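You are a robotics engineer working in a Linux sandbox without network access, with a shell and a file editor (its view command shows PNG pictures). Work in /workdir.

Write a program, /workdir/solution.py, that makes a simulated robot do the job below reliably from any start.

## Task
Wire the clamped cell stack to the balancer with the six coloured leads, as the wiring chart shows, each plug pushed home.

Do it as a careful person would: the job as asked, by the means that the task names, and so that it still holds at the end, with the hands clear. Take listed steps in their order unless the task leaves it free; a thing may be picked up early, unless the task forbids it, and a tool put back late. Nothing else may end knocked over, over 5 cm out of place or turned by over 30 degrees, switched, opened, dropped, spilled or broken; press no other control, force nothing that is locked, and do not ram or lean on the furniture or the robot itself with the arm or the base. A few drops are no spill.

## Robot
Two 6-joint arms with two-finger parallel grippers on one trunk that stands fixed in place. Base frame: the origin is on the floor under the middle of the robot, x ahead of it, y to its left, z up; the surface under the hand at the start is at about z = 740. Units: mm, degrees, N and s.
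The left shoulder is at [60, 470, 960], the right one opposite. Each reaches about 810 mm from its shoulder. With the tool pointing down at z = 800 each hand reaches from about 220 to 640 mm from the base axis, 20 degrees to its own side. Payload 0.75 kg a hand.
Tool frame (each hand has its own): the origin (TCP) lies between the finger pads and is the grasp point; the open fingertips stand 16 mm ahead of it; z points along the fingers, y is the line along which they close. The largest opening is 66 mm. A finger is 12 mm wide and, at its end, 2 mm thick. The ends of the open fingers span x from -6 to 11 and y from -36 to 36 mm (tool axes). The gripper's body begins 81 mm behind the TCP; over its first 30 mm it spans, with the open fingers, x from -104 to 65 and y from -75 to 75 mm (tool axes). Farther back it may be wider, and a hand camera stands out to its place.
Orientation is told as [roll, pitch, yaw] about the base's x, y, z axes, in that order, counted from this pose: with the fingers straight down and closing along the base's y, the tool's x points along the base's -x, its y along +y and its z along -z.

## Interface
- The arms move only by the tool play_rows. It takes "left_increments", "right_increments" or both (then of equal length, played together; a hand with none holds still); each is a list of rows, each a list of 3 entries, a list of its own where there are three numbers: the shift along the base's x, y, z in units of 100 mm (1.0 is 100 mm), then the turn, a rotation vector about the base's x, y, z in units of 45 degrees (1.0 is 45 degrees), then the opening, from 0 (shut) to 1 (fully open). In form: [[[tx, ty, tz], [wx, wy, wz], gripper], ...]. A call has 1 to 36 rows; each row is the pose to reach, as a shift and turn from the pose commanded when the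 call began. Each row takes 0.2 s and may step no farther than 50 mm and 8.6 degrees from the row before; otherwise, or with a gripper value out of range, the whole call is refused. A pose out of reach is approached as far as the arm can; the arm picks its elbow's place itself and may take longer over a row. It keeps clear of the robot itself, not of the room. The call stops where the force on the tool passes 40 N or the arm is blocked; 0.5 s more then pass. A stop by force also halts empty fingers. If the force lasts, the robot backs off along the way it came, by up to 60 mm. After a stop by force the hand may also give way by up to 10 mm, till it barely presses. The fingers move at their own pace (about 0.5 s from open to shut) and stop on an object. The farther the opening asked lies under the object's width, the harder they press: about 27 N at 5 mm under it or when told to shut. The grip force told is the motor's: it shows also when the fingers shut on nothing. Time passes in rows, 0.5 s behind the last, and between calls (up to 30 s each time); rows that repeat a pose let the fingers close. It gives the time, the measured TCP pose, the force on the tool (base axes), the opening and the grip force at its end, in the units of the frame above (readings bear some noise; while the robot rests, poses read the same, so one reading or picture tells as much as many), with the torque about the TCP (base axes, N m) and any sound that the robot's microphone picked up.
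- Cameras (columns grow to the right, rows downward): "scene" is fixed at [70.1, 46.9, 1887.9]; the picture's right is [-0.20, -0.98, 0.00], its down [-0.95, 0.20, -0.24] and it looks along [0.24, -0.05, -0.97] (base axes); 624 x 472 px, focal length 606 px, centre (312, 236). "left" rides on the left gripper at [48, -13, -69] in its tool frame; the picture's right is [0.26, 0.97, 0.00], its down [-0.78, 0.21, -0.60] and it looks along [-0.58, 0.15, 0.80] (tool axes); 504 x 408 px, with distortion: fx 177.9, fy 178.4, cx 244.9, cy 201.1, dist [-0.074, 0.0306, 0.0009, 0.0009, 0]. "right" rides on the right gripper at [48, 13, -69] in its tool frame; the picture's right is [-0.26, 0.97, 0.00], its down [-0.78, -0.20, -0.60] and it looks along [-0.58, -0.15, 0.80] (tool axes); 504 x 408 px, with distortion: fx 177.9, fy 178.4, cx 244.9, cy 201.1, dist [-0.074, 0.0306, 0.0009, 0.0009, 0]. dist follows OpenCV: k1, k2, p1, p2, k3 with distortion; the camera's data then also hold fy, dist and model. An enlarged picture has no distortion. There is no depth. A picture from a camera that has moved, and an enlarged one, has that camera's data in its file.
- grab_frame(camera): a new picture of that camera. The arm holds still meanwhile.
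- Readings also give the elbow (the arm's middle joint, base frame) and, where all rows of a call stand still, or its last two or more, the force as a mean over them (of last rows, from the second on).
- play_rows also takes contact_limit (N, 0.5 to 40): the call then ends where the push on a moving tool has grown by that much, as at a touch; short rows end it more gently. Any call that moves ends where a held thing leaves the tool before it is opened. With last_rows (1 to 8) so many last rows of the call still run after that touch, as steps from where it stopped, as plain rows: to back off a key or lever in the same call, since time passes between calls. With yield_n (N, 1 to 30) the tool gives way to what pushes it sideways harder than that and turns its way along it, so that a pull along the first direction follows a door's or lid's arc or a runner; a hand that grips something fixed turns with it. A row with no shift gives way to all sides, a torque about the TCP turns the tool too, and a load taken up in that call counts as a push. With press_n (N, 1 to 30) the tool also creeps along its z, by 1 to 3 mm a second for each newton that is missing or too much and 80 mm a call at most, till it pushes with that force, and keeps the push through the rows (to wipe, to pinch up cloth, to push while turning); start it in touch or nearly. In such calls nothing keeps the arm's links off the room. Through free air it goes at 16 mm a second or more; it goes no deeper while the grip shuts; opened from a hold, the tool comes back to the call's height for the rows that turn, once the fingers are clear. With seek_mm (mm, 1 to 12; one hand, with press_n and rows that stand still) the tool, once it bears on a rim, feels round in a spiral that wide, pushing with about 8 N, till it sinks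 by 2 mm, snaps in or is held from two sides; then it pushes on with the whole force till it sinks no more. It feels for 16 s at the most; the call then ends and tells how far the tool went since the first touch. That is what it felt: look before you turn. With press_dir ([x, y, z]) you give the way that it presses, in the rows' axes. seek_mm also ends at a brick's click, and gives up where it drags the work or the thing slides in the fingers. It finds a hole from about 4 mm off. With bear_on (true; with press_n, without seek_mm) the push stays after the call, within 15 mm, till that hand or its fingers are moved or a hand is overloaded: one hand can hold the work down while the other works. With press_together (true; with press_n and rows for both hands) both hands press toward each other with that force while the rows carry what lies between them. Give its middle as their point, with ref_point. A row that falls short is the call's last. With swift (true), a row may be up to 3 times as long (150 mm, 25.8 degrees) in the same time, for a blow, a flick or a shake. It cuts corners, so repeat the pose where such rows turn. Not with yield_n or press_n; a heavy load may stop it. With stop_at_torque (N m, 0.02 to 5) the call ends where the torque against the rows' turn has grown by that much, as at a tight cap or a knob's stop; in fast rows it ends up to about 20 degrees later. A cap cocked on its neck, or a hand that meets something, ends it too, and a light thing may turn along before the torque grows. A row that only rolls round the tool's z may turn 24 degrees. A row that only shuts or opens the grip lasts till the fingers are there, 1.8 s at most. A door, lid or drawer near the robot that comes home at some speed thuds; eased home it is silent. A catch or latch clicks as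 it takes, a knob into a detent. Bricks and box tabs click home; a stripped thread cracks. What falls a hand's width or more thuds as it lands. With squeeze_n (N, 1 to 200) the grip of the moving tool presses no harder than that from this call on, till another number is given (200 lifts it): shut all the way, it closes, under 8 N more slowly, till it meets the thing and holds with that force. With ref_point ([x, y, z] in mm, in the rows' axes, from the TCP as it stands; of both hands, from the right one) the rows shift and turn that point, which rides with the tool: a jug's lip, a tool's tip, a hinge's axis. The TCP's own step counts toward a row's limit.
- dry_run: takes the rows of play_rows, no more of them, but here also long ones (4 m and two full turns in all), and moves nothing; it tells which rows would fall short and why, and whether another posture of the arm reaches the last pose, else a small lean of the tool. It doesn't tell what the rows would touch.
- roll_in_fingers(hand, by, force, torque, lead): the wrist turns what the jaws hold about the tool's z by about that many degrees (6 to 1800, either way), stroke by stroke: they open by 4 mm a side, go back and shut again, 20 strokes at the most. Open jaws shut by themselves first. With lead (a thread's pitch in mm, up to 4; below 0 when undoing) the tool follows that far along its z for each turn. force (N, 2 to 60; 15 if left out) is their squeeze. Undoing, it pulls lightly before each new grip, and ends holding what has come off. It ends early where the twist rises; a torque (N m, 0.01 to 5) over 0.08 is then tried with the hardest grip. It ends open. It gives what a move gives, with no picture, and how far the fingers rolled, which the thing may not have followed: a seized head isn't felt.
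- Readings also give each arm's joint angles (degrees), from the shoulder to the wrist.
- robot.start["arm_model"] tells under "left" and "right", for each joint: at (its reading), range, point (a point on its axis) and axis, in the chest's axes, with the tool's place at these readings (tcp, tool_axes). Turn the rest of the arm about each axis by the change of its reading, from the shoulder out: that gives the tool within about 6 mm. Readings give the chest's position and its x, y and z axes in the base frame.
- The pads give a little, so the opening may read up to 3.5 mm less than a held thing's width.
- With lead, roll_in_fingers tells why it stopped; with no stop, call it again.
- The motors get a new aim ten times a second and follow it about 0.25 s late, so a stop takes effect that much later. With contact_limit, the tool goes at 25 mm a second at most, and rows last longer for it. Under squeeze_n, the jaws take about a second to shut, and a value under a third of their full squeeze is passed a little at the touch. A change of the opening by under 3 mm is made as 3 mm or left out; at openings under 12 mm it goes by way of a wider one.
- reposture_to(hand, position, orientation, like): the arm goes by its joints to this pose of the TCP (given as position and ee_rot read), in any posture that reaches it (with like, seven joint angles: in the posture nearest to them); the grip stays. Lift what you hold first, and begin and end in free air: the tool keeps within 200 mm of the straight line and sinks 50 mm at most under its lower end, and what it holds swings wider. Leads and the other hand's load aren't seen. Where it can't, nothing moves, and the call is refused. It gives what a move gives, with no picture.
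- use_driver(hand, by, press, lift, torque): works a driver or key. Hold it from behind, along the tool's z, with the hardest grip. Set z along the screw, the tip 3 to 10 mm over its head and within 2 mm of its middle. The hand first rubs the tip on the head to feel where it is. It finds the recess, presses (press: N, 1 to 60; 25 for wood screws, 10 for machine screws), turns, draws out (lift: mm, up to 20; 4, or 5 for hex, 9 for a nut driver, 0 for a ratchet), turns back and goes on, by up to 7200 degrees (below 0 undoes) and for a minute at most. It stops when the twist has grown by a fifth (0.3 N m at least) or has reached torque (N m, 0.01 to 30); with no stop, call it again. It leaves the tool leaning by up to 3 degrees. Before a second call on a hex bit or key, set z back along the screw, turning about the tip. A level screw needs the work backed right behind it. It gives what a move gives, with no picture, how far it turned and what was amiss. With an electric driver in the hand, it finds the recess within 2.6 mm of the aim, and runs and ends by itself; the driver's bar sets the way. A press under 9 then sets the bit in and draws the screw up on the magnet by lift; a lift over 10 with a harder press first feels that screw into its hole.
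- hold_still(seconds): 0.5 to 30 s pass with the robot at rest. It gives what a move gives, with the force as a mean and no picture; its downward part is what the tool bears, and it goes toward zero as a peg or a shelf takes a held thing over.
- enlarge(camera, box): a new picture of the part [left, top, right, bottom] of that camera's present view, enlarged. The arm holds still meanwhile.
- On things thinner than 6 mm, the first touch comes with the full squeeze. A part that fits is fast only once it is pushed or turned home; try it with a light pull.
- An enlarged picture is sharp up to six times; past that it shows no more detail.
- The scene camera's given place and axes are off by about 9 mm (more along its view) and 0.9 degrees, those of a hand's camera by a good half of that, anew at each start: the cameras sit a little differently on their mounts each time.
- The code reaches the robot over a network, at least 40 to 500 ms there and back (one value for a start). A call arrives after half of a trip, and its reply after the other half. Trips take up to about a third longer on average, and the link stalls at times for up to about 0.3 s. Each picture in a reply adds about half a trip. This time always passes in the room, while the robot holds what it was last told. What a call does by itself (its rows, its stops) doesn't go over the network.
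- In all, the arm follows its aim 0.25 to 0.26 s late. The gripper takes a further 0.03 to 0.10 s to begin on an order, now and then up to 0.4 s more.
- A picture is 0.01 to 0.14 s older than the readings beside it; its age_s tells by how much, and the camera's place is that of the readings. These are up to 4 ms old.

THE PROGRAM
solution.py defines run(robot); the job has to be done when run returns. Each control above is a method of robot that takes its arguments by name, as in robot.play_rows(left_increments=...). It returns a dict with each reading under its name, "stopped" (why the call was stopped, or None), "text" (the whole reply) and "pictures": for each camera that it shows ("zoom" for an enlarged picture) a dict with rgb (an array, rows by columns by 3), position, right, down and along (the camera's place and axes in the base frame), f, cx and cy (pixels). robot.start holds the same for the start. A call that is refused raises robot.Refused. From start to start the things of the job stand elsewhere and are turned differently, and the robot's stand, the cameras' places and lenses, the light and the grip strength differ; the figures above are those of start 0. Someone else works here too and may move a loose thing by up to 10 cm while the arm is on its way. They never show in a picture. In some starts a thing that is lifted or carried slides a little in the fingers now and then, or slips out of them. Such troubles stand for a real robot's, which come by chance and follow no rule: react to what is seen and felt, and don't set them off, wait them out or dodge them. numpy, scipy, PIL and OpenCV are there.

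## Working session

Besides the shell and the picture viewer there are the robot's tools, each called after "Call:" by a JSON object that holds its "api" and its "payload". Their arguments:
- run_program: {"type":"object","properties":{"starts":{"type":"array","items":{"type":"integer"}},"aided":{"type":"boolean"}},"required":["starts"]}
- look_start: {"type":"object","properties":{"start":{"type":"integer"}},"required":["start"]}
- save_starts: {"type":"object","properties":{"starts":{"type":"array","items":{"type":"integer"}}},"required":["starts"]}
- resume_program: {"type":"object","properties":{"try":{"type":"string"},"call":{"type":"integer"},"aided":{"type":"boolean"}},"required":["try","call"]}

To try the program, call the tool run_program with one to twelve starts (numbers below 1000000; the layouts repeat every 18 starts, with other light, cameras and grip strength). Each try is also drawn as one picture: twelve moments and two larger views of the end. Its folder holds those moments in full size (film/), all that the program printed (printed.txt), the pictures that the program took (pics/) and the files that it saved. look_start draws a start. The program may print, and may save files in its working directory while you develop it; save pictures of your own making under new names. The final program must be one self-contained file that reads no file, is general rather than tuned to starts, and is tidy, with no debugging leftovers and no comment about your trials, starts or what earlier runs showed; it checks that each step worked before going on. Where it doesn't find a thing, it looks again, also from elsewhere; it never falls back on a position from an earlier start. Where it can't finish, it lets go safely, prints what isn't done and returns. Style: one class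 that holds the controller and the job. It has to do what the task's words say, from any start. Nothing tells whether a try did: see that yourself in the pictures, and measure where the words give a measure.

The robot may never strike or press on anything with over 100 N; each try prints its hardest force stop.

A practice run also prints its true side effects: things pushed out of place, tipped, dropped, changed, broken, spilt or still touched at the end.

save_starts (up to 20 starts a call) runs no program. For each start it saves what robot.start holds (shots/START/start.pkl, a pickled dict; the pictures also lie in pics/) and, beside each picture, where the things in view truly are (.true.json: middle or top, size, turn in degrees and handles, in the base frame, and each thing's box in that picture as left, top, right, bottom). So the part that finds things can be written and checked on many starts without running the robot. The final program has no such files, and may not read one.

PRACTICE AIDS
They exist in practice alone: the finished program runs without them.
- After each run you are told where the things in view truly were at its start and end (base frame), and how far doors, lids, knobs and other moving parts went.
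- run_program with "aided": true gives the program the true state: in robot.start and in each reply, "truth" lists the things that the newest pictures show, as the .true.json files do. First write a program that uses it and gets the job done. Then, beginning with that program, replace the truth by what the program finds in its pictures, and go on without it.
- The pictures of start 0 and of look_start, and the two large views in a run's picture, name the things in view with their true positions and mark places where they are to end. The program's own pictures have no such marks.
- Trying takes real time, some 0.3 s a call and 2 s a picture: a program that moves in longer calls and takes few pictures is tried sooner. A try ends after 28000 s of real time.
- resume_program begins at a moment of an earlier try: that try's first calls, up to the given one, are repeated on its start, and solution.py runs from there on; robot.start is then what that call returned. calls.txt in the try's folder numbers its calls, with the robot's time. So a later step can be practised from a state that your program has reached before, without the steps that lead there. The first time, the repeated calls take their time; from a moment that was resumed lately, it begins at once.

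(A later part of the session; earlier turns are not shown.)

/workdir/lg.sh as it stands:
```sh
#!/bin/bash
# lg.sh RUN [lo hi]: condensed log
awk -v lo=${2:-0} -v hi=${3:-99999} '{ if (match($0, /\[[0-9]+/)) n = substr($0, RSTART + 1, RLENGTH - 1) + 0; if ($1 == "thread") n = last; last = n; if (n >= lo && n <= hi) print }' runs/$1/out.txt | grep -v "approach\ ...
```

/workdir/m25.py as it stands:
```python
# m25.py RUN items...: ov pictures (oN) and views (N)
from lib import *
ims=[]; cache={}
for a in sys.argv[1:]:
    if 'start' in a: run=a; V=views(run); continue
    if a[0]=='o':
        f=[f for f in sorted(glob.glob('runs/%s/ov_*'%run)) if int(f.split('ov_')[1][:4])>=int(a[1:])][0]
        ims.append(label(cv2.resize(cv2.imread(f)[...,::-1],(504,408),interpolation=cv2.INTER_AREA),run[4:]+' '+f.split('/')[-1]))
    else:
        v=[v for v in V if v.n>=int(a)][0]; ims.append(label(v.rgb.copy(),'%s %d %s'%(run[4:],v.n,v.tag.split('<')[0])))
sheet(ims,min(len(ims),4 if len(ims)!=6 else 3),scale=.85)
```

```bash
cd /workdir; for s in 103 107; do echo == $s; grep -n "STOP\|heard\|inspect\|regrip\|unplug\|mend\|DONE\|press_home\|lay_down" runs/039_start$s/out.txt | grep -v "a snap" | cut -d: -f2- | sed 's/stopped in row//; s/the force on the tool passed its limit/FORCE/; s/(the readings.*//' | cut -c1-140; done
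```

```text
== 103
   [160] heard: snap
[157-161] press_home['left'] -> None True z -19.1
   [184] heard: snap
[182-185] press_home['right'] -> None True z -16.8
DONE blue 192 t 329.4 ['B3', '4']
   [245] heard: snap
[243-246] press_home['left'] -> None True z -15.7
   [271] heard: snap
[267-272] press_home['right'] -> None True z -19.5
DONE black 279 t 496.1 ['B0', '1']
   [379] heard: snap
[377-380] press_home['left'] -> None True z -16.2
   [405] heard: snap
[403-406] press_home['right'] -> None True z -16.9
DONE yellow 413 t 736.4 ['B1', '2']
   [472] heard: snap
[470-473] press_home['left'] -> None True z -16.0
   [495] heard: snap
[493-496] press_home['right'] -> None True z -17.1
DONE red 503 t 896.9 ['B4', '5']
[591-596] press_home['left'] -> None False z -17.6
   [630] heard: snap
[627-631] press_home['left'] -> None True z -18.3
   [659] heard: snap
[657-660] press_home['right'] -> None True z -17.5
DONE green 667 t 1192.7 ['B2', '3']
   [680] STOP  1 (left hand): FORCE at 42 N 
   [778] heard: snap
[776-779] press_home['left'] -> None True z -14.1
   [807] heard: snap
[805-808] press_home['right'] -> None True z -17.5
DONE white 815 t 1450.8 ['T', '6']
[815-825] inspect['left'] -> * {'B3': 0.1, 'B0': -0.2, 'B1': -0.1, 'B4': -0.0, 'B2': 1.8, 'T': -0.1}
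[825-834] regrip['left', 'B2'] -> True 
[834-838] press_home['left'] -> None False z -22.2
[815-843] mend['left'] -> False 
[843-853] inspect['right'] -> * {'4': 0.1, '1': 3.5, '2': -0.6, '5': -0.4, '3': -0.3, '6': -1.5}
   [862] STOP  3 (right hand): the arm was blocked (hand on something outside); the commanded pose is now the 
   [872] STOP  5 (right hand): FORCE at 40 N 
[853-876] regrip['right', '1'] -> False 
[843-877] mend['right'] -> False 
[877-887] inspect['left'] -> * {'B3': 0.0, 'B0': -0.4, 'B1': 0.1, 'B4': -0.1, 'B2': -0.3, 'T': -0.1}
[877-888] mend['left'] -> True 
[888-898] inspect['right'] -> * {'4': 0.0, '1': None, '2': 1.4, '5': -0.4, '3': -0.0, '6': -1.3}
   [904] STOP  5 (right hand): FORCE at 40 N 
   [913] STOP  5 (right hand): FORCE at 40 N 
[898-917] regrip['right', '1'] -> False 
   [922] STOP  5 (right hand): FORCE at 40 N 
   [931] STOP  5 (right hand): FORCE at 40 N 
[917-935] regrip['right', '2'] -> False 
[888-936] mend['right'] -> False 
[936-946] inspect['left'] -> * {'B3': -0.1, 'B0': -0.4, 'B1': 0.1, 'B4': 0.0, 'B2': -0.3, 'T': -0.1}
[936-947] mend['left'] -> True 
[947-957] inspect['right'] -> * {'4': -0.0, '1': 1.6, '2': 1.1, '5': -0.4, '3': 0.6, '6': -1.6}
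   [966] STOP  3 (right hand): the arm was blocked (hand on something outside); the commanded pose is now the 
   [977] STOP  4 (right hand): the arm was blocked (hand on something outside); the commanded pose is now the 
[957-981] regrip['right', '1'] -> False 
   [986] STOP  5 (right hand): FORCE at 40 N 
   [995] STOP  5 (right hand): FORCE at 40 N 
[981-999] regrip['right', '2'] -> False 
[947-1000] mend['right'] -> False 
[1000-1010] inspect['left'] -> * {'B3': 0.0, 'B0': -0.4, 'B1': 0.1, 'B4': -0.1, 'B2': -0.3, 'T': -0.3}
[1000-1011] mend['left'] -> True 
[1011-1021] inspect['right'] -> * {'4': -0.0, '1': 2.0, '2': 0.4, '5': -0.4, '3': 1.0, '6': -1.4}
   [1030] STOP  3 (right hand): the arm was blocked (hand on something outside); the commanded pose is now the 
   [1039] STOP  5 (right hand): FORCE at 40 N 
[1021-1043] regrip['right', '1'] -> False 
[1043-1054] regrip['right', '3'] -> True 
[1054-1058] press_home['right'] -> None False z -19.1
[1011-1064] mend['right'] -> False 
[1064-1074] inspect['left'] -> * {'B3': 0.1, 'B0': -0.2, 'B1': 0.2, 'B4': -0.2, 'B2': -0.3, 'T': -0.2}
[1064-1075] mend['left'] -> True 
[1075-1085] inspect['right'] -> * {'4': -0.0, '1': 2.1, '2': 1.0, '5': -0.4, '3': -0.3, '6': -1.3}
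   [1094] STOP  3 (right hand): the arm was blocked (hand on something outside); the commanded pose is now the 
   [1104] STOP  2 (right hand): FORCE at 40 N 
[1085-1107] regrip['right', '1'] -> False 
[1075-1108] mend['right'] -> False 
[1108-1118] inspect['left'] -> * {'B3': 0.1, 'B0': -0.8, 'B1': 0.1, 'B4': -0.2, 'B2': -0.3, 'T': -0.1}
[1108-1119] mend['left'] -> True 
[1119-1129] inspect['right'] -> * {'4': -0.0, '1': 1.9, '2': 1.1, '5': -0.4, '3': -0.3, '6': -1.6}
   [1138] STOP  2 (right hand): FORCE at 40 N 
   [1146] STOP  5 (right hand): FORCE at 40 N 
[1129-1149] regrip['right', '1'] -> False 
   [1155] STOP  2 (right hand): FORCE at 40 N 
   [1163] STOP  5 (right hand): FORCE at 40 N 
[1149-1166] regrip['right', '2'] -> False 
[1119-1167] mend['right'] -> False 
== 107
   [156] heard: snap
[153-157] press_home['left'] -> None True z -19.4
   [180] heard: snap
[178-181] press_home['right'] -> None True z -17.3
DONE blue 189 t 356.8 ['B3', '4']
   [243] heard: snap
[241-244] press_home['left'] -> None True z -16.2
   [269] heard: snap
[267-270] press_home['right'] -> None True z -17.9
DONE black 277 t 523.7 ['B0', '1']
   [329] heard: snap
[327-330] press_home['left'] -> None True z -16.3
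   [354] heard: snap
[352-355] press_home['right'] -> None True z -17.4
DONE yellow 362 t 693.0 ['B1', '2']
   [419] heard: snap
[417-420] press_home['left'] -> None True z -16.4
   [448] heard: snap
[446-449] press_home['right'] -> None True z -17.1
DONE red 457 t 870.1 ['B4', '5']
   [580] heard: snap
[578-581] press_home['left'] -> None True z -16.2
   [605] heard: snap
[603-606] press_home['right'] -> None True z -17.7
DONE green 614 t 1165.0 ['B2', '3']
[666-680] lay_down['left'] -> None 
[745-759] lay_down['left'] -> None 
   [865] heard: snap
[861-866] press_home['left'] -> None True z -11.1
   [891] heard: snap
[889-892] press_home['right'] -> None True z -18.3
DONE white 900 t 1720.6 ['T', '6']
[900-910] inspect['left'] -> * {'B3': -0.2, 'B0': -0.3, 'B1': -0.0, 'B4': -0.1, 'B2': -0.3, 'T': 7.3}
   [920] STOP  3 (left hand): the arm was blocked (hand on something outside); the commanded pose is now the m
   [932] STOP  3 (left hand): the arm was blocked (hand on something outside); the commanded pose is now the m
[910-936] regrip['left', 'T'] -> False 
[900-937] mend['left'] -> False 
[937-947] inspect['right'] -> * {'4': -0.0, '1': -0.2, '2': -0.7, '5': -0.5, '3': -0.8, '6': None}
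[947-957] regrip['right', '6'] -> True 
[957-961] press_home['right'] -> None False z -20.3
[937-968] mend['right'] -> False 
[968-978] inspect['left'] -> * {'B3': -0.2, 'B0': -0.3, 'B1': 0.1, 'B4': -0.1, 'B2': -0.2, 'T': 7.4}
   [988] STOP  3 (left hand): the arm was blocked (hand on something outside); the commanded pose is now the m
   [1000] STOP  3 (left hand): the arm was blocked (hand on something outside); the commanded pose is now the m
[978-1004] regrip['left', 'T'] -> False 
[968-1005] mend['left'] -> False 
[1005-1015] inspect['right'] -> * {'4': -0.0, '1': -0.3, '2': -1.0, '5': -0.5, '3': -0.7, '6': None}
[1005-1016] mend['right'] -> True 
[1016-1026] inspect['left'] -> * {'B3': -0.1, 'B0': -0.3, 'B1': 0.4, 'B4': -0.0, 'B2': -0.3, 'T': 9.1}
   [1037] STOP  2 (left hand): the arm was blocked (hand on something outside); the commanded pose is now the m
   [1049] STOP  2 (left hand): FORCE at 40 N 
[1026-1053] regrip['left', 'T'] -> False 
[1016-1054] mend['left'] -> False 
[1054-1064] inspect['right'] -> * {'4': -0.0, '1': -0.4, '2': -1.0, '5': -0.4, '3': -0.7, '6': None}
[1054-1065] mend['right'] -> True 
[1065-1075] inspect['left'] -> * {'B3': None, 'B0': -0.3, 'B1': 0.4, 'B4': -0.1, 'B2': -0.2, 'T': 9.3}
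[1075-1086] regrip['left', 'B3'] -> True 
[1086-1090] press_home['left'] -> None False z -19.4
   [1105] STOP  2 (left hand): FORCE at 40 N 
   [1119] STOP  2 (left hand): FORCE at 40 N 
[1095-1123] regrip['left', 'T'] -> False 
[1065-1124] mend['left'] -> False 
[1124-1134] inspect['right'] -> * {'4': -0.0, '1': -0.9, '2': -0.7, '5': -0.5, '3': -0.5, '6': None}
[1124-1135] mend['right'] -> True 
[1135-1145] inspect['left'] -> * {'B3': -0.3, 'B0': -0.8, 'B1': -0.1, 'B4': -0.2, 'B2': -0.5, 'T': 7.2}
   [1155] STOP  2 (left hand): FORCE at 40 N 
   [1167] STOP  3 (left hand): FORCE at 40 N 
[1145-1171] regrip['left', 'T'] -> False 
[1135-1172] mend['left'] -> False 
[1172-1182] inspect['right'] -> * {'4': 0.1, '1': -0.2, '2': -1.0, '5': -0.5, '3': -0.5, '6': -1.2}
[1172-1183] mend['right'] -> True 
[1183-1193] inspect['left'] -> * {'B3': -0.2, 'B0': -0.7, 'B1': -0.1, 'B4': 0.4, 'B2': -0.6, 'T': 7.1}
   [1203] STOP  3 (left hand): the arm was blocked (hand on something outside); the commanded pose is now the m
   [1214] STOP  4 (left hand): FORCE at 40 N 
[1193-1218] regrip['left', 'T'] -> False 
[1183-1219] mend['left'] -> False 
[1219-1229] inspect['right'] -> * {'4': 0.0, '1': -0.3, '2': -0.9, '5': -0.5, '3': -0.4, '6': None}
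[1219-1230] mend['right'] -> True 
```

```bash
cd /workdir; python3 m25.py 039_start103 o0 o300 o450 o600 o700 o800 o900 o9999 2>&1 | tail -1; ls runs/039_start103 runs/039_start107 | tr '\n' ' '
```

```text
IndexError: list index out of range
runs/039_start103: calls.pkl calls.txt film film.png out.txt ov_0192_blue.png ov_0279_black.png ov_0413_yellow.png ov_0503_red.png ov_0667_green.png ov_0681_stop.png ov_0815_white.png ov_0863_stop.png ov_0873_stop.png ov_0905_stop.png ov_0914_stop.png ov_0923_stop.png ov_0932_stop.png ov_0967_stop.png ov_0978_stop.png ov_0987_stop.png ov_0996_stop.png ov_1031_stop.png ov_1040_stop.png ov_1095_stop.png ov_1168_end.png pics printed.txt solution.py views.pkl  runs/039_start107: calls.pkl calls.txt film film.png out.txt ov_0189_blue.png ov_0277_black.png ov_0362_yellow.png ov_0457_red.png ov_0614_green.png ov_0900_white.png ov_0921_stop.png ov_0933_stop.png ov_0989_stop.png ov_1001_stop.png ov_1038_stop.png ov_1050_stop.png ov_1106_stop.png ov_1120_stop.png ov_1156_stop.png ov_1168_stop.png ov_1204_stop.png ov_1215_stop.png ov_1231_end.png pics printed.txt solution.py views.pkl 
```

```bash
cd /workdir; python3 m25.py 039_start103 260 265 o279 848 850 852 o863 o873  039_start107 855 859 o900 902 904 906 o921 o933; W=170 ./lg.sh 039_start103 250 280; grep -A12 "^\[8[45][0-9]-8[0-9]*\] thread T\|thread T" runs/039_start107/out.txt | head -20 | cut -c1-170
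```

```text
[251-267] thread 1 True az-75 q[  22.   50.   73.   58.   65. -116.] tip [ -1.1  -0.9 -10.6] tilt [1.8 2.3] lean41.0 corner[-10.5   0.1  -1.
[268-269] rock['right'] -> None 15 z -15.1
[269-270] rock['right'] -> None 18 z -16.8
   [271] heard: snap
[270-271] rock['right'] -> None 18 z -19.8
[267-272] press_home['right'] -> None True z -19.5
[274-277] back_out['right'] -> None z 257 tool_z [ 0.16  0.11 -0.98]
[251-278] connect['right'] -> True 
[279-282] aim[] -> * c49 right op28 lean0 st-3 at [  27. -523. -117.] az156 lit10
[279-295] fetch['yellow'] -> True 
[279-412] wire['yellow'] -> None 
DONE yellow 413 t 736.4 ['B1', '2']
[841-861] thread T True az75 q[ 39.  51.  49.  40.  65. -77.] tip [ 1.7 -0.8 -7.8] tilt [ 0.6 -0. ] lean49.0 corner[-5.   0.1  1.6] 
[862-863] rock['left'] -> None 15 z -10.2
[863-864] rock['left'] -> None 18 z -11.4
   [865] heard: snap
[864-865] rock['left'] -> None 18 z -11.8
[861-866] press_home['left'] -> None True z -11.1
[868-870] back_out['left'] -> None z 253 tool_z [ 0.22 -0.25 -0.94]
[841-871] connect['left'] -> True 
[876-876] check_hold['right'] -> True lean39.5 corner[-9.9  0.2  0.5] yaw0.1 roll0.1 op11.8
[875-876] sight_socket['right', '6'] -> *  [0.  0.1 0.2] tip-m [ 2.1 -1.4 42.8]
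[877-882] approach['right'] -> True err [ 1.4 -0.3  5.9]
[883-883] check_hold['right'] -> True lean40.3 corner[-10.6   0.1   1. ] yaw-0.2 roll-0.0 op11.8
[882-883] sight_socket['right', '6'] -> *  [ 0.  -0.7  0.7] tip-m [ 0.6 -0.3  5.8]
```

View /workdir/tmp/a.png

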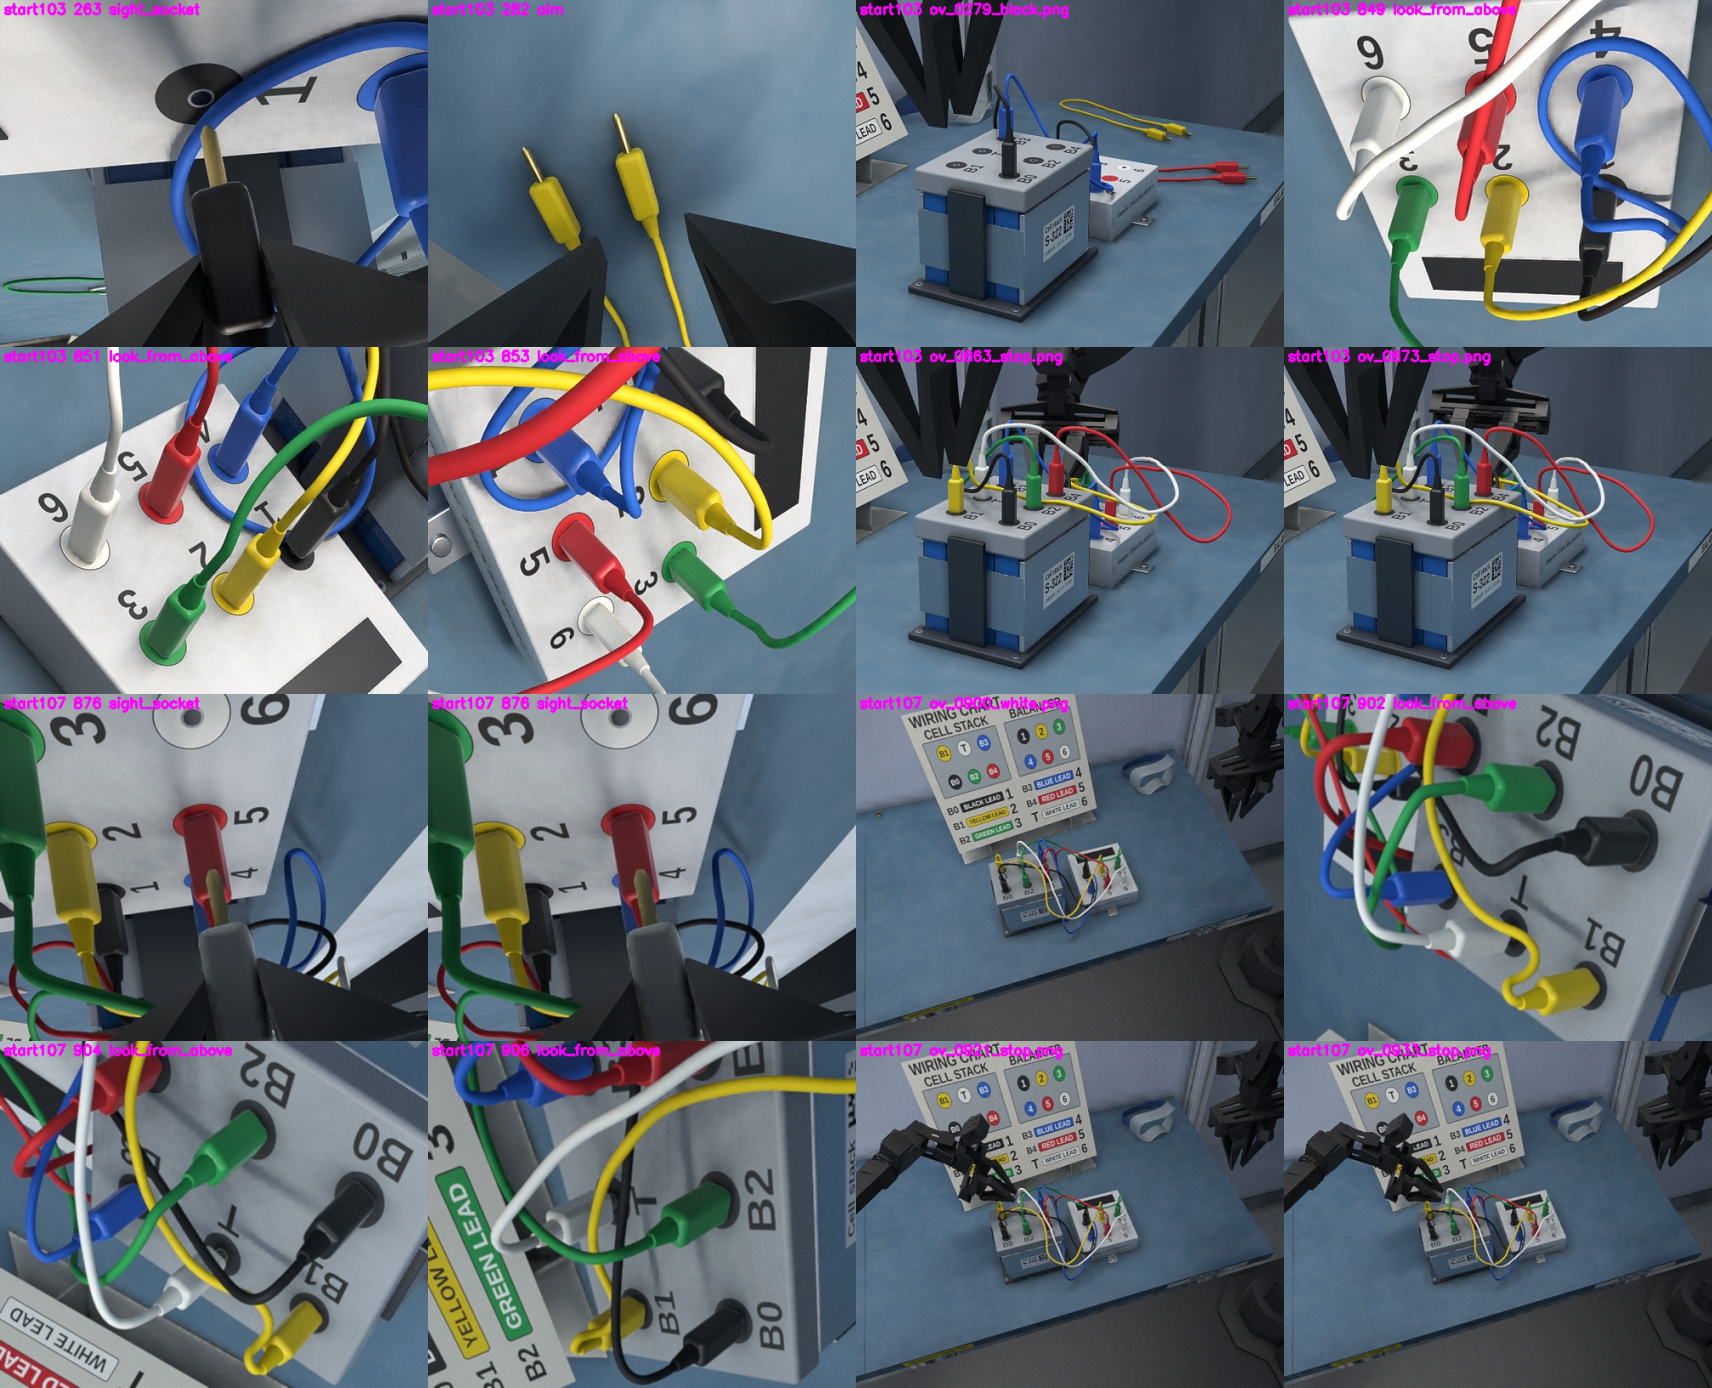

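```bash
cd /workdir; F='STOP\|inspect\|regrip\|unplug\|DONE\|press_home\|lay_down\|thread\|rock\|fetch\|catch'; for s in 111 105; do echo == $s; grep "$F" runs/039_start$s/out.txt | grep -v "rock.* -1[0-9] z\|rock.* -22 z" | sed 's/stopped in row//; s/the force on the tool passed its limit/FORCE/; s/(the readings.*//' | cut -c1-150 | awk -F'[][-]' '$2>430' ; done | head -120
```

```text
== 111
[441-442] rock['left'] -> None 15 z -16.9
[440-443] press_home['left'] -> None True z -16.7
[448-468] thread 5 True az-75 q[  27.   38.   97.   64.   57. -124.] tip [ 1.3 -0.8 -9.5] tilt [-0.3  2.9] lean43.3 corner[-5.8  0.2  3. ] 
[469-470] rock['right'] -> None 15 z -16.6
[468-471] press_home['right'] -> None True z -16.7
[478-491] fetch['green'] -> True 
[492-509] catch['right'] -> True 
[514-529] thread B2 True az-165 q[ 65.  32.  90. -56.  63. 110.] tip [ 1.4 -0.2 -9.4] tilt [ 1.8 -0.1] lean43.1 corner[-6.9  0.1  2.1] 
[530-531] rock['left'] -> None 15 z -13.8
[531-532] rock['left'] -> None 18 z -17.0
[529-533] press_home['left'] -> None True z -16.9
[538-559] thread 3 True az-60 q[  20.   47.   78.   51.   74. -125.] tip [ 1.4 -1.  -9.4] tilt [0.5 1.7] lean42.0 corner[-6.9 -0.   1.5] 
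[560-561] rock['right'] -> None 15 z -16.6
[559-562] press_home['right'] -> None True z -16.6
[569-581] fetch['white'] -> True 
[582-602] catch['right'] -> True 
[607-624] thread T True az90 q[ 30.  31.  91.  60.  47. -99.] tip [ 0.8  0.1 -8.8] tilt [ 0.9 -2.1] lean44.5 corner[-7.4  0.4  3. ] 
[625-626] rock['left'] -> None 15 z -16.0
[624-627] press_home['left'] -> None True z -15.9
[632-648] thread 6 True az-75 q[  22.   35.  103.   64.   57. -128.] tip [  1.4  -1.5 -10.9] tilt [-0.2  0.9] lean41.3 corner[-9.1 -0.1 -0.1] 
[649-650] rock['right'] -> None 15 z -17.5
[648-651] press_home['right'] -> None True z -17.5
[659-669] inspect['left'] -> * {'B3': -0.1, 'B0': 0.0, 'B1': -0.1, 'B4': -0.0, 'B2': 2.4, 'T': 0.1}
[669-678] regrip['left', 'B2'] -> True 
[679-680] rock['left'] -> None 15 z -15.3
[680-681] rock['left'] -> None 18 z -15.6
[678-682] press_home['left'] -> None False z -15.4
[687-697] inspect['right'] -> * {'4': -0.4, '1': -0.2, '2': -0.3, '5': -0.4, '3': -0.4, '6': -1.1}
[698-708] inspect['left'] -> * {'B3': -0.1, 'B0': 0.2, 'B1': 0.0, 'B4': -0.0, 'B2': 1.3, 'T': 0.1}
[709-719] inspect['right'] -> * {'4': -0.3, '1': -0.2, '2': -0.4, '5': -0.4, '3': -0.3, '6': -1.8}
== 105
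[439-440] rock['left'] -> None 15 z -14.3
[440-441] rock['left'] -> None 18 z -16.0
[441-442] rock['left'] -> None 18 z -19.9
[438-443] press_home['left'] -> None False z -19.8
[447-470] thread B4 True az120 q[60. 45. 63. -3. 28.  1.] tip [ 4.  -2.8 -8.2] tilt [ 1.5 -0.6] lean47.5 corner[-5.5 -0.   6.4] 
[471-472] rock['left'] -> None 15 z -17.9
[472-473] rock['left'] -> None 18 z -17.8
[473-474] rock['left'] -> None 18 z -17.7
[470-475] press_home['left'] -> None False z -17.7
[485-536] catch['left'] -> True 
[541-557] thread B4 False az150 q[ 68.  47.  58. -46.  42.  62.] tip [13.2 -8.3  8.2] tilt [ 20.5 -11.2] lean64.4 corner[-4.6 -0.  -0.1] 
[567-585] catch['left'] -> True 
[590-611] thread B4 True az105 q[ 56.  43.  71.  43.  17. -53.] tip [ 2.3 -0.3 -6.6] tilt [ 1.6 -1. ] lean37.4 corner[-12.7   0.4  -1.
[612-613] rock['left'] -> None 15 z -24.3
[611-614] press_home['left'] -> None False z -24.1
[625-644] catch['left'] -> True 
[649-674] thread B4 True az150 q[ 68.  51.  57. -52.  41.  72.] tip [  3.9  -3.2 -11.8] tilt [ 5.  -2.9] lean43.3 corner[-15.8   0.5  -0.
[675-676] rock['left'] -> None 15 z -15.5
[676-677] rock['left'] -> None 18 z -22.9
[674-678] press_home['left'] -> None False z -22.3
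   [680] STOP  4 (left hand): FORCE at 40 N 
   [682] STOP  12 (left hand): FORCE at 41 N 
   [684] STOP  13 (left hand): FORCE at 42 N 
[690-699] regrip['left', 'B4'] -> True 
[690-701] unplug['left', 'B4'] -> True 
[702-722] thread B4 True az105 q[ 55.  41.  75.  40.  20. -53.] tip [-0.9  1.2 -5.8] tilt [  6.5 -19.5] lean60.9 corner[-3.9 -0.1  8. ] 
[723-724] rock['left'] -> None 15 z -16.1
[724-725] rock['left'] -> None 18 z -16.7
[725-726] rock['left'] -> None 18 z -17.2
   [727] STOP  14 (left hand): FORCE at 40 N 
[726-728] rock['left'] -> None 21 z -15.0
[728-729] rock['left'] -> None 24 z -16.3
[722-730] press_home['left'] -> None False z -16.5
[740-757] catch['left'] -> True 
[762-778] thread B4 False az150 q[ 67.  49.  54. -40.  45.  57.] tip [11.9 -7.   7.5] tilt [ 19.9 -10.2] lean66.1 corner[-6.8 -0.   4. ] 
[788-805] catch['left'] -> True 
[810-836] thread B4 False az120 q[60. 41. 72. -5. 19.  5.] tip [ 0.1 -0.9 -4.1] tilt [  9.6 -15.7] lean60.2 corner[-9.  -0.1  4.6] 
[847-865] catch['left'] -> True 
[870-891] thread B4 True az165 q[ 70.  57.  42. -46.  57.  71.] tip [ 0.8 -1.5 -9.6] tilt [ 2.9 -1.4] lean44.9 corner[-10.3  -0.2   0.
[892-893] rock['left'] -> None 15 z -16.3
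[891-894] press_home['left'] -> None True z -16.2
[899-914] thread 5 True az-75 q[   6.   32.  110.   56.   64. -138.] tip [-1.8 -0.  -9.5] tilt [-1.1  3.2] lean43.8 corner[-3.  -0.1 -0.7] 
[915-916] rock['right'] -> None 15 z -16.9
[914-917] press_home['right'] -> None True z -16.9
[925-953] fetch['green'] -> True 
[954-1005] catch['right'] -> True 
[1018-1061] catch['left'] -> True 
[1066-1082] thread B2 True az165 q[ 69.  44.  67. -55.  49.  85.] tip [  1.5  -1.4 -10.6] tilt [ 1.7 -0.6] lean42.0 corner[-5.1  0.  -1.6] 
[1083-1084] rock['left'] -> None 15 z -16.3
[1082-1085] press_home['left'] -> None True z -16.3
[1090-1106] thread 3 True az-45 q[   5.   48.   77.   36.   93. -143.] tip [ -1.8   0.  -11.8] tilt [0.8 1.1] lean39.7 corner[-9.6 -0.  -1.5] 
[1107-1108] rock['right'] -> None 15 z -18.2
[1106-1109] press_home['right'] -> None True z -18.1
[1117-1129] fetch['white'] -> True 
[1130-1160] catch['right'] -> True 
[1164-1184] thread T True az90 q[ 44.  50.  53.  43.  49. -67.] tip [ -0.1  -0.2 -10. ] tilt [-0.3  2.3] lean41.7 corner[-6.6 -0.1  1. ] 
[1185-1186] rock['left'] -> None 15 z -16.4
[1184-1187] press_home['left'] -> None True z -16.2
[1192-1207] thread 6 True az-75 q[   1.   32.  111.   51.   67. -141.] tip [ -1.8  -0.2 -11.4] tilt [0.  2.2] lean43.3 corner[-6.  -0.   1.1] 
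[1208-1209] rock['right'] -> None 15 z -18.9
[1207-1210] press_home['right'] -> None True z -18.8
[1218-1228] inspect['left'] -> * {'B3': -0.3, 'B0': 0.5, 'B1': -0.1, 'B4': -0.1, 'B2': -0.1, 'T': -0.1}
[1229-1239] inspect['right'] -> * {'4': -0.3, '1': -0.3, '2': -1.4, '5': -0.4, '3': -0.6, '6': -1.7}
```

```bash
cd /workdir; python3 m25.py 039_start111 524 661 665 667 039_start105 432 465 551 606 039_start104 o400 470 500 039_start101 o560 039_start106 o400 039_start103 585 620 819; for s in 104 101 106 103; do echo == $s; grep "thread [TB]" runs/039_start$s/out.txt | cut -c1-140; done
```

```text
== 104
[111-125] thread B3 True az105 q[ 46.  45.  66.  47.  31. -62.] tip [ -1.8  -1.5 -10.7] tilt [ 0.4 -0.8] lean40.6 corner[-10.3   1.6   1.
[204-219] thread B0 True az-165 q[ 68.  41.  72. -53.  70. 105.] tip [ 1.  -3.6 -8.6] tilt [ 1.8 -0.8] lean42.5 corner[-4.2  1.7 -1.6] 
[290-303] thread B1 True az90 q[ 34.  37.  81.  61.  46. -93.] tip [ -2.2  -0.5 -11.5] tilt [ 0.3 -1.5] lean41.0 corner[-8.3  1.8 -0.1] 
[378-395] thread B4 True az165 q[ 69.  45.  65. -54.  50.  83.] tip [ 1.6 -3.8 -8.5] tilt [ 0.9 -0. ] lean40.9 corner[-5.1  1.1  3. ] 
[514-542] thread B4 False az105 q[ 52.  37.  78.  39.  27. -53.] tip [-1.8 -1.6 -5.4] tilt [ 2.4 -7.7] lean52.3 corner[-9.   1.6  3. ] 
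[545-569] thread B4 True az165 q[ 64.  49.  51. -28.  60.  60.] tip [-0.4 -2.9 -9.3] tilt [ 0.9 -1.3] lean57.7 corner[-9.6  1.9  4.3] 
[640-659] thread B2 True az180 q[ 69.  43.  69. -54.  61.  94.] tip [ 0.1 -3.5 -9.1] tilt [ 1.  -0.2] lean42.4 corner[-5.5  1.6  0.4] 
[804-821] thread T True az75 q[ 37.  50.  53.  47.  64. -83.] tip [-1.4 -0.5 -7.5] tilt [ 0.1 -1. ] lean44.6 corner[-6.5  2.  -4.4] 
[829-860] thread T False az105 q[ 43.  37.  76.  41.  34. -59.] tip [-1.7 -0.7 -4.4] tilt [ 1.  -4.4] lean49.5 corner[-6.7  2.  -2.4] 
[907-939] thread T False az75 q[ 37.  49.  56.  50.  62. -88.] tip [-1.2  0.1 -3.4] tilt [1.7 0.7] lean40.7 corner[-4.5  2.1 -0.3] 
[942-965] thread T True az180 q[ 63.  49.  59. -55.  59.  89.] tip [-0.6 -3.4 -7.5] tilt [-5.3 -1.4] lean33.6 corner[-4.   1.8 -1.1] 
== 101
[146-160] thread B3 True az90 q[ 38.  42.  73.  58.  46. -87.] tip [ 0.5 -1.2 -9.3] tilt [ 0.4 -1.8] lean41.2 corner[-8.9  0.1 -0.5] 
[267-286] thread B0 True az-150 q[ 66.  40.  77. -52.  78. 114.] tip [ 1.8  0.1 -9.3] tilt [1.7 0.7] lean41.3 corner[-8.5 -0.1  1. ] 
[369-389] thread B1 True az75 q[  28.   38.   79.   56.   63. -104.] tip [  0.5  -0.9 -11.5] tilt [0.5 1.2] lean39.5 corner[-12.2   0.1  -0.
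[466-481] thread B4 True az180 q[ 69.  42.  71. -57.  61.  98.] tip [ 1.9 -0.7 -9.7] tilt [ 1.4 -0. ] lean40.6 corner[-9.6  0.2 -0.1] 
[555-569] thread B2 True az-165 q[ 68.  40.  75. -53.  69. 105.] tip [ 1.9 -0.3 -9.3] tilt [2.  0.2] lean43.6 corner[-5.8  0.   1.7] 
[653-674] thread T False az105 q[ 38.  30.  91.  56.  32. -80.] tip [ 0.2 -1.4 -1.2] tilt [ 2.7 -4.7] lean48.6 corner[-5.7  0.3  2. ] 
[677-703] thread T False az180 q[ 60.  37.  76. -51.  54.  89.] tip [ 1.3  0.4 -1.9] tilt [ 1.3 -0.3] lean46.2 corner[-5.8  0.4  1.7] 
[745-771] thread T False az90 q[ 34.  34.  82.  51.  47. -86.] tip [ 1.1 -0.8 -3.6] tilt [  1.  -12.2] lean57.8 corner[-3.   0.3  2.7] 
[774-798] thread T True az-165 q[ 58.  44.  61. -36.  68.  87.] tip [ 1.2 -0.3 -9.2] tilt [ 1.2 -2. ] lean55.9 corner[-2.1  0.2  2. ] 
== 106
[107-126] thread B3 True az120 q[ 53.  49.  59.  16.  22. -19.] tip [  1.1  -2.2 -11.5] tilt [ 1.2 -1.2] lean40.5 corner[-8.8  0.3 -1.4] 
[201-218] thread B0 True az75 q[ 41.  40.  76.  55.  55. -94.] tip [ -1.    0.5 -10.3] tilt [-0.4 -0.7] lean42.7 corner[-6.6  0.3  2.2] 
[294-312] thread B1 True az90 q[ 39.  43.  70.  54.  48. -83.] tip [ -0.5  -0.2 -11.5] tilt [ 0.5 -0.4] lean41.9 corner[-8.9  0.3  0.4] 
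[526-544] thread B2 True az165 q[ 69.  43.  70. -59.  46.  88.] tip [ -0.3  -0.6 -10.8] tilt [-0.8 -0.2] lean37.9 corner[-9.5  0.3  0.1] 
[616-637] thread T False az105 q[ 49.  58.  31.  16.  63. -30.] tip [ 0.5 -3.7 -5.1] tilt [-6.7 20.9] lean36.3 corner[-6.5  0.5  1. ] 
[682-699] thread T False az180 q[ 64.  63.  24. -39.  75.  67.] tip [25.8  3.3 -3.9] tilt [22.2  4.8] lean70.9 corner[  4.7   1.9 -11.
[744-766] thread T True az90 q[ 43.  50.  54.  45.  51. -70.] tip [-0.7  1.7 -5.8] tilt [-0.1 -0.1] lean42.9 corner[-10.4   0.3   0.
== 103
[140-157] thread B3 True az165 q[ 56.  46.  66. -57.  39.  78.] tip [  0.7  -1.1 -10.7] tilt [ 1.4 -0.4] lean38.8 corner[-13.5   0.3   0.
[229-243] thread B0 True az-165 q[ 60.  36.  81. -53.  61. 101.] tip [ 0.6 -0.6 -9.8] tilt [1.8 0.1] lean45.3 corner[-5.4  0.1  1.1] 
[364-377] thread B1 True az90 q[ 27.  40.  76.  59.  55. -96.] tip [  0.2  -1.1 -10.2] tilt [-0.5 -1.5] lean40.5 corner[-10.9  -0.   -0.
[450-470] thread B4 True az165 q[ 62.  40.  75. -54.  44.  82.] tip [  0.6  -1.  -10.1] tilt [2. 0.] lean44.0 corner[-3.9  0.4  3.2] 
[578-591] thread B2 True az180 q[ 61.  38.  78. -54.  52.  92.] tip [  0.5  -0.6 -10.7] tilt [1. 0.] lean44.1 corner[-9.5  0.2 -0.3] 
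[600-627] thread B2 True az150 q[ 54.  30.  89. -38.  28.  51.] tip [ 0.2 -0.6 -9.4] tilt [-1.8  2.7] lean45.9 corner[-9.5  0.2  3.9] 
[760-776] thread T True az90 q[ 31.  43.  70.  57.  51. -90.] tip [ 0.3 -0.4 -9.1] tilt [ 0.3 -2.5] lean41.6 corner[-7.4  0.7 -0.9] 
```

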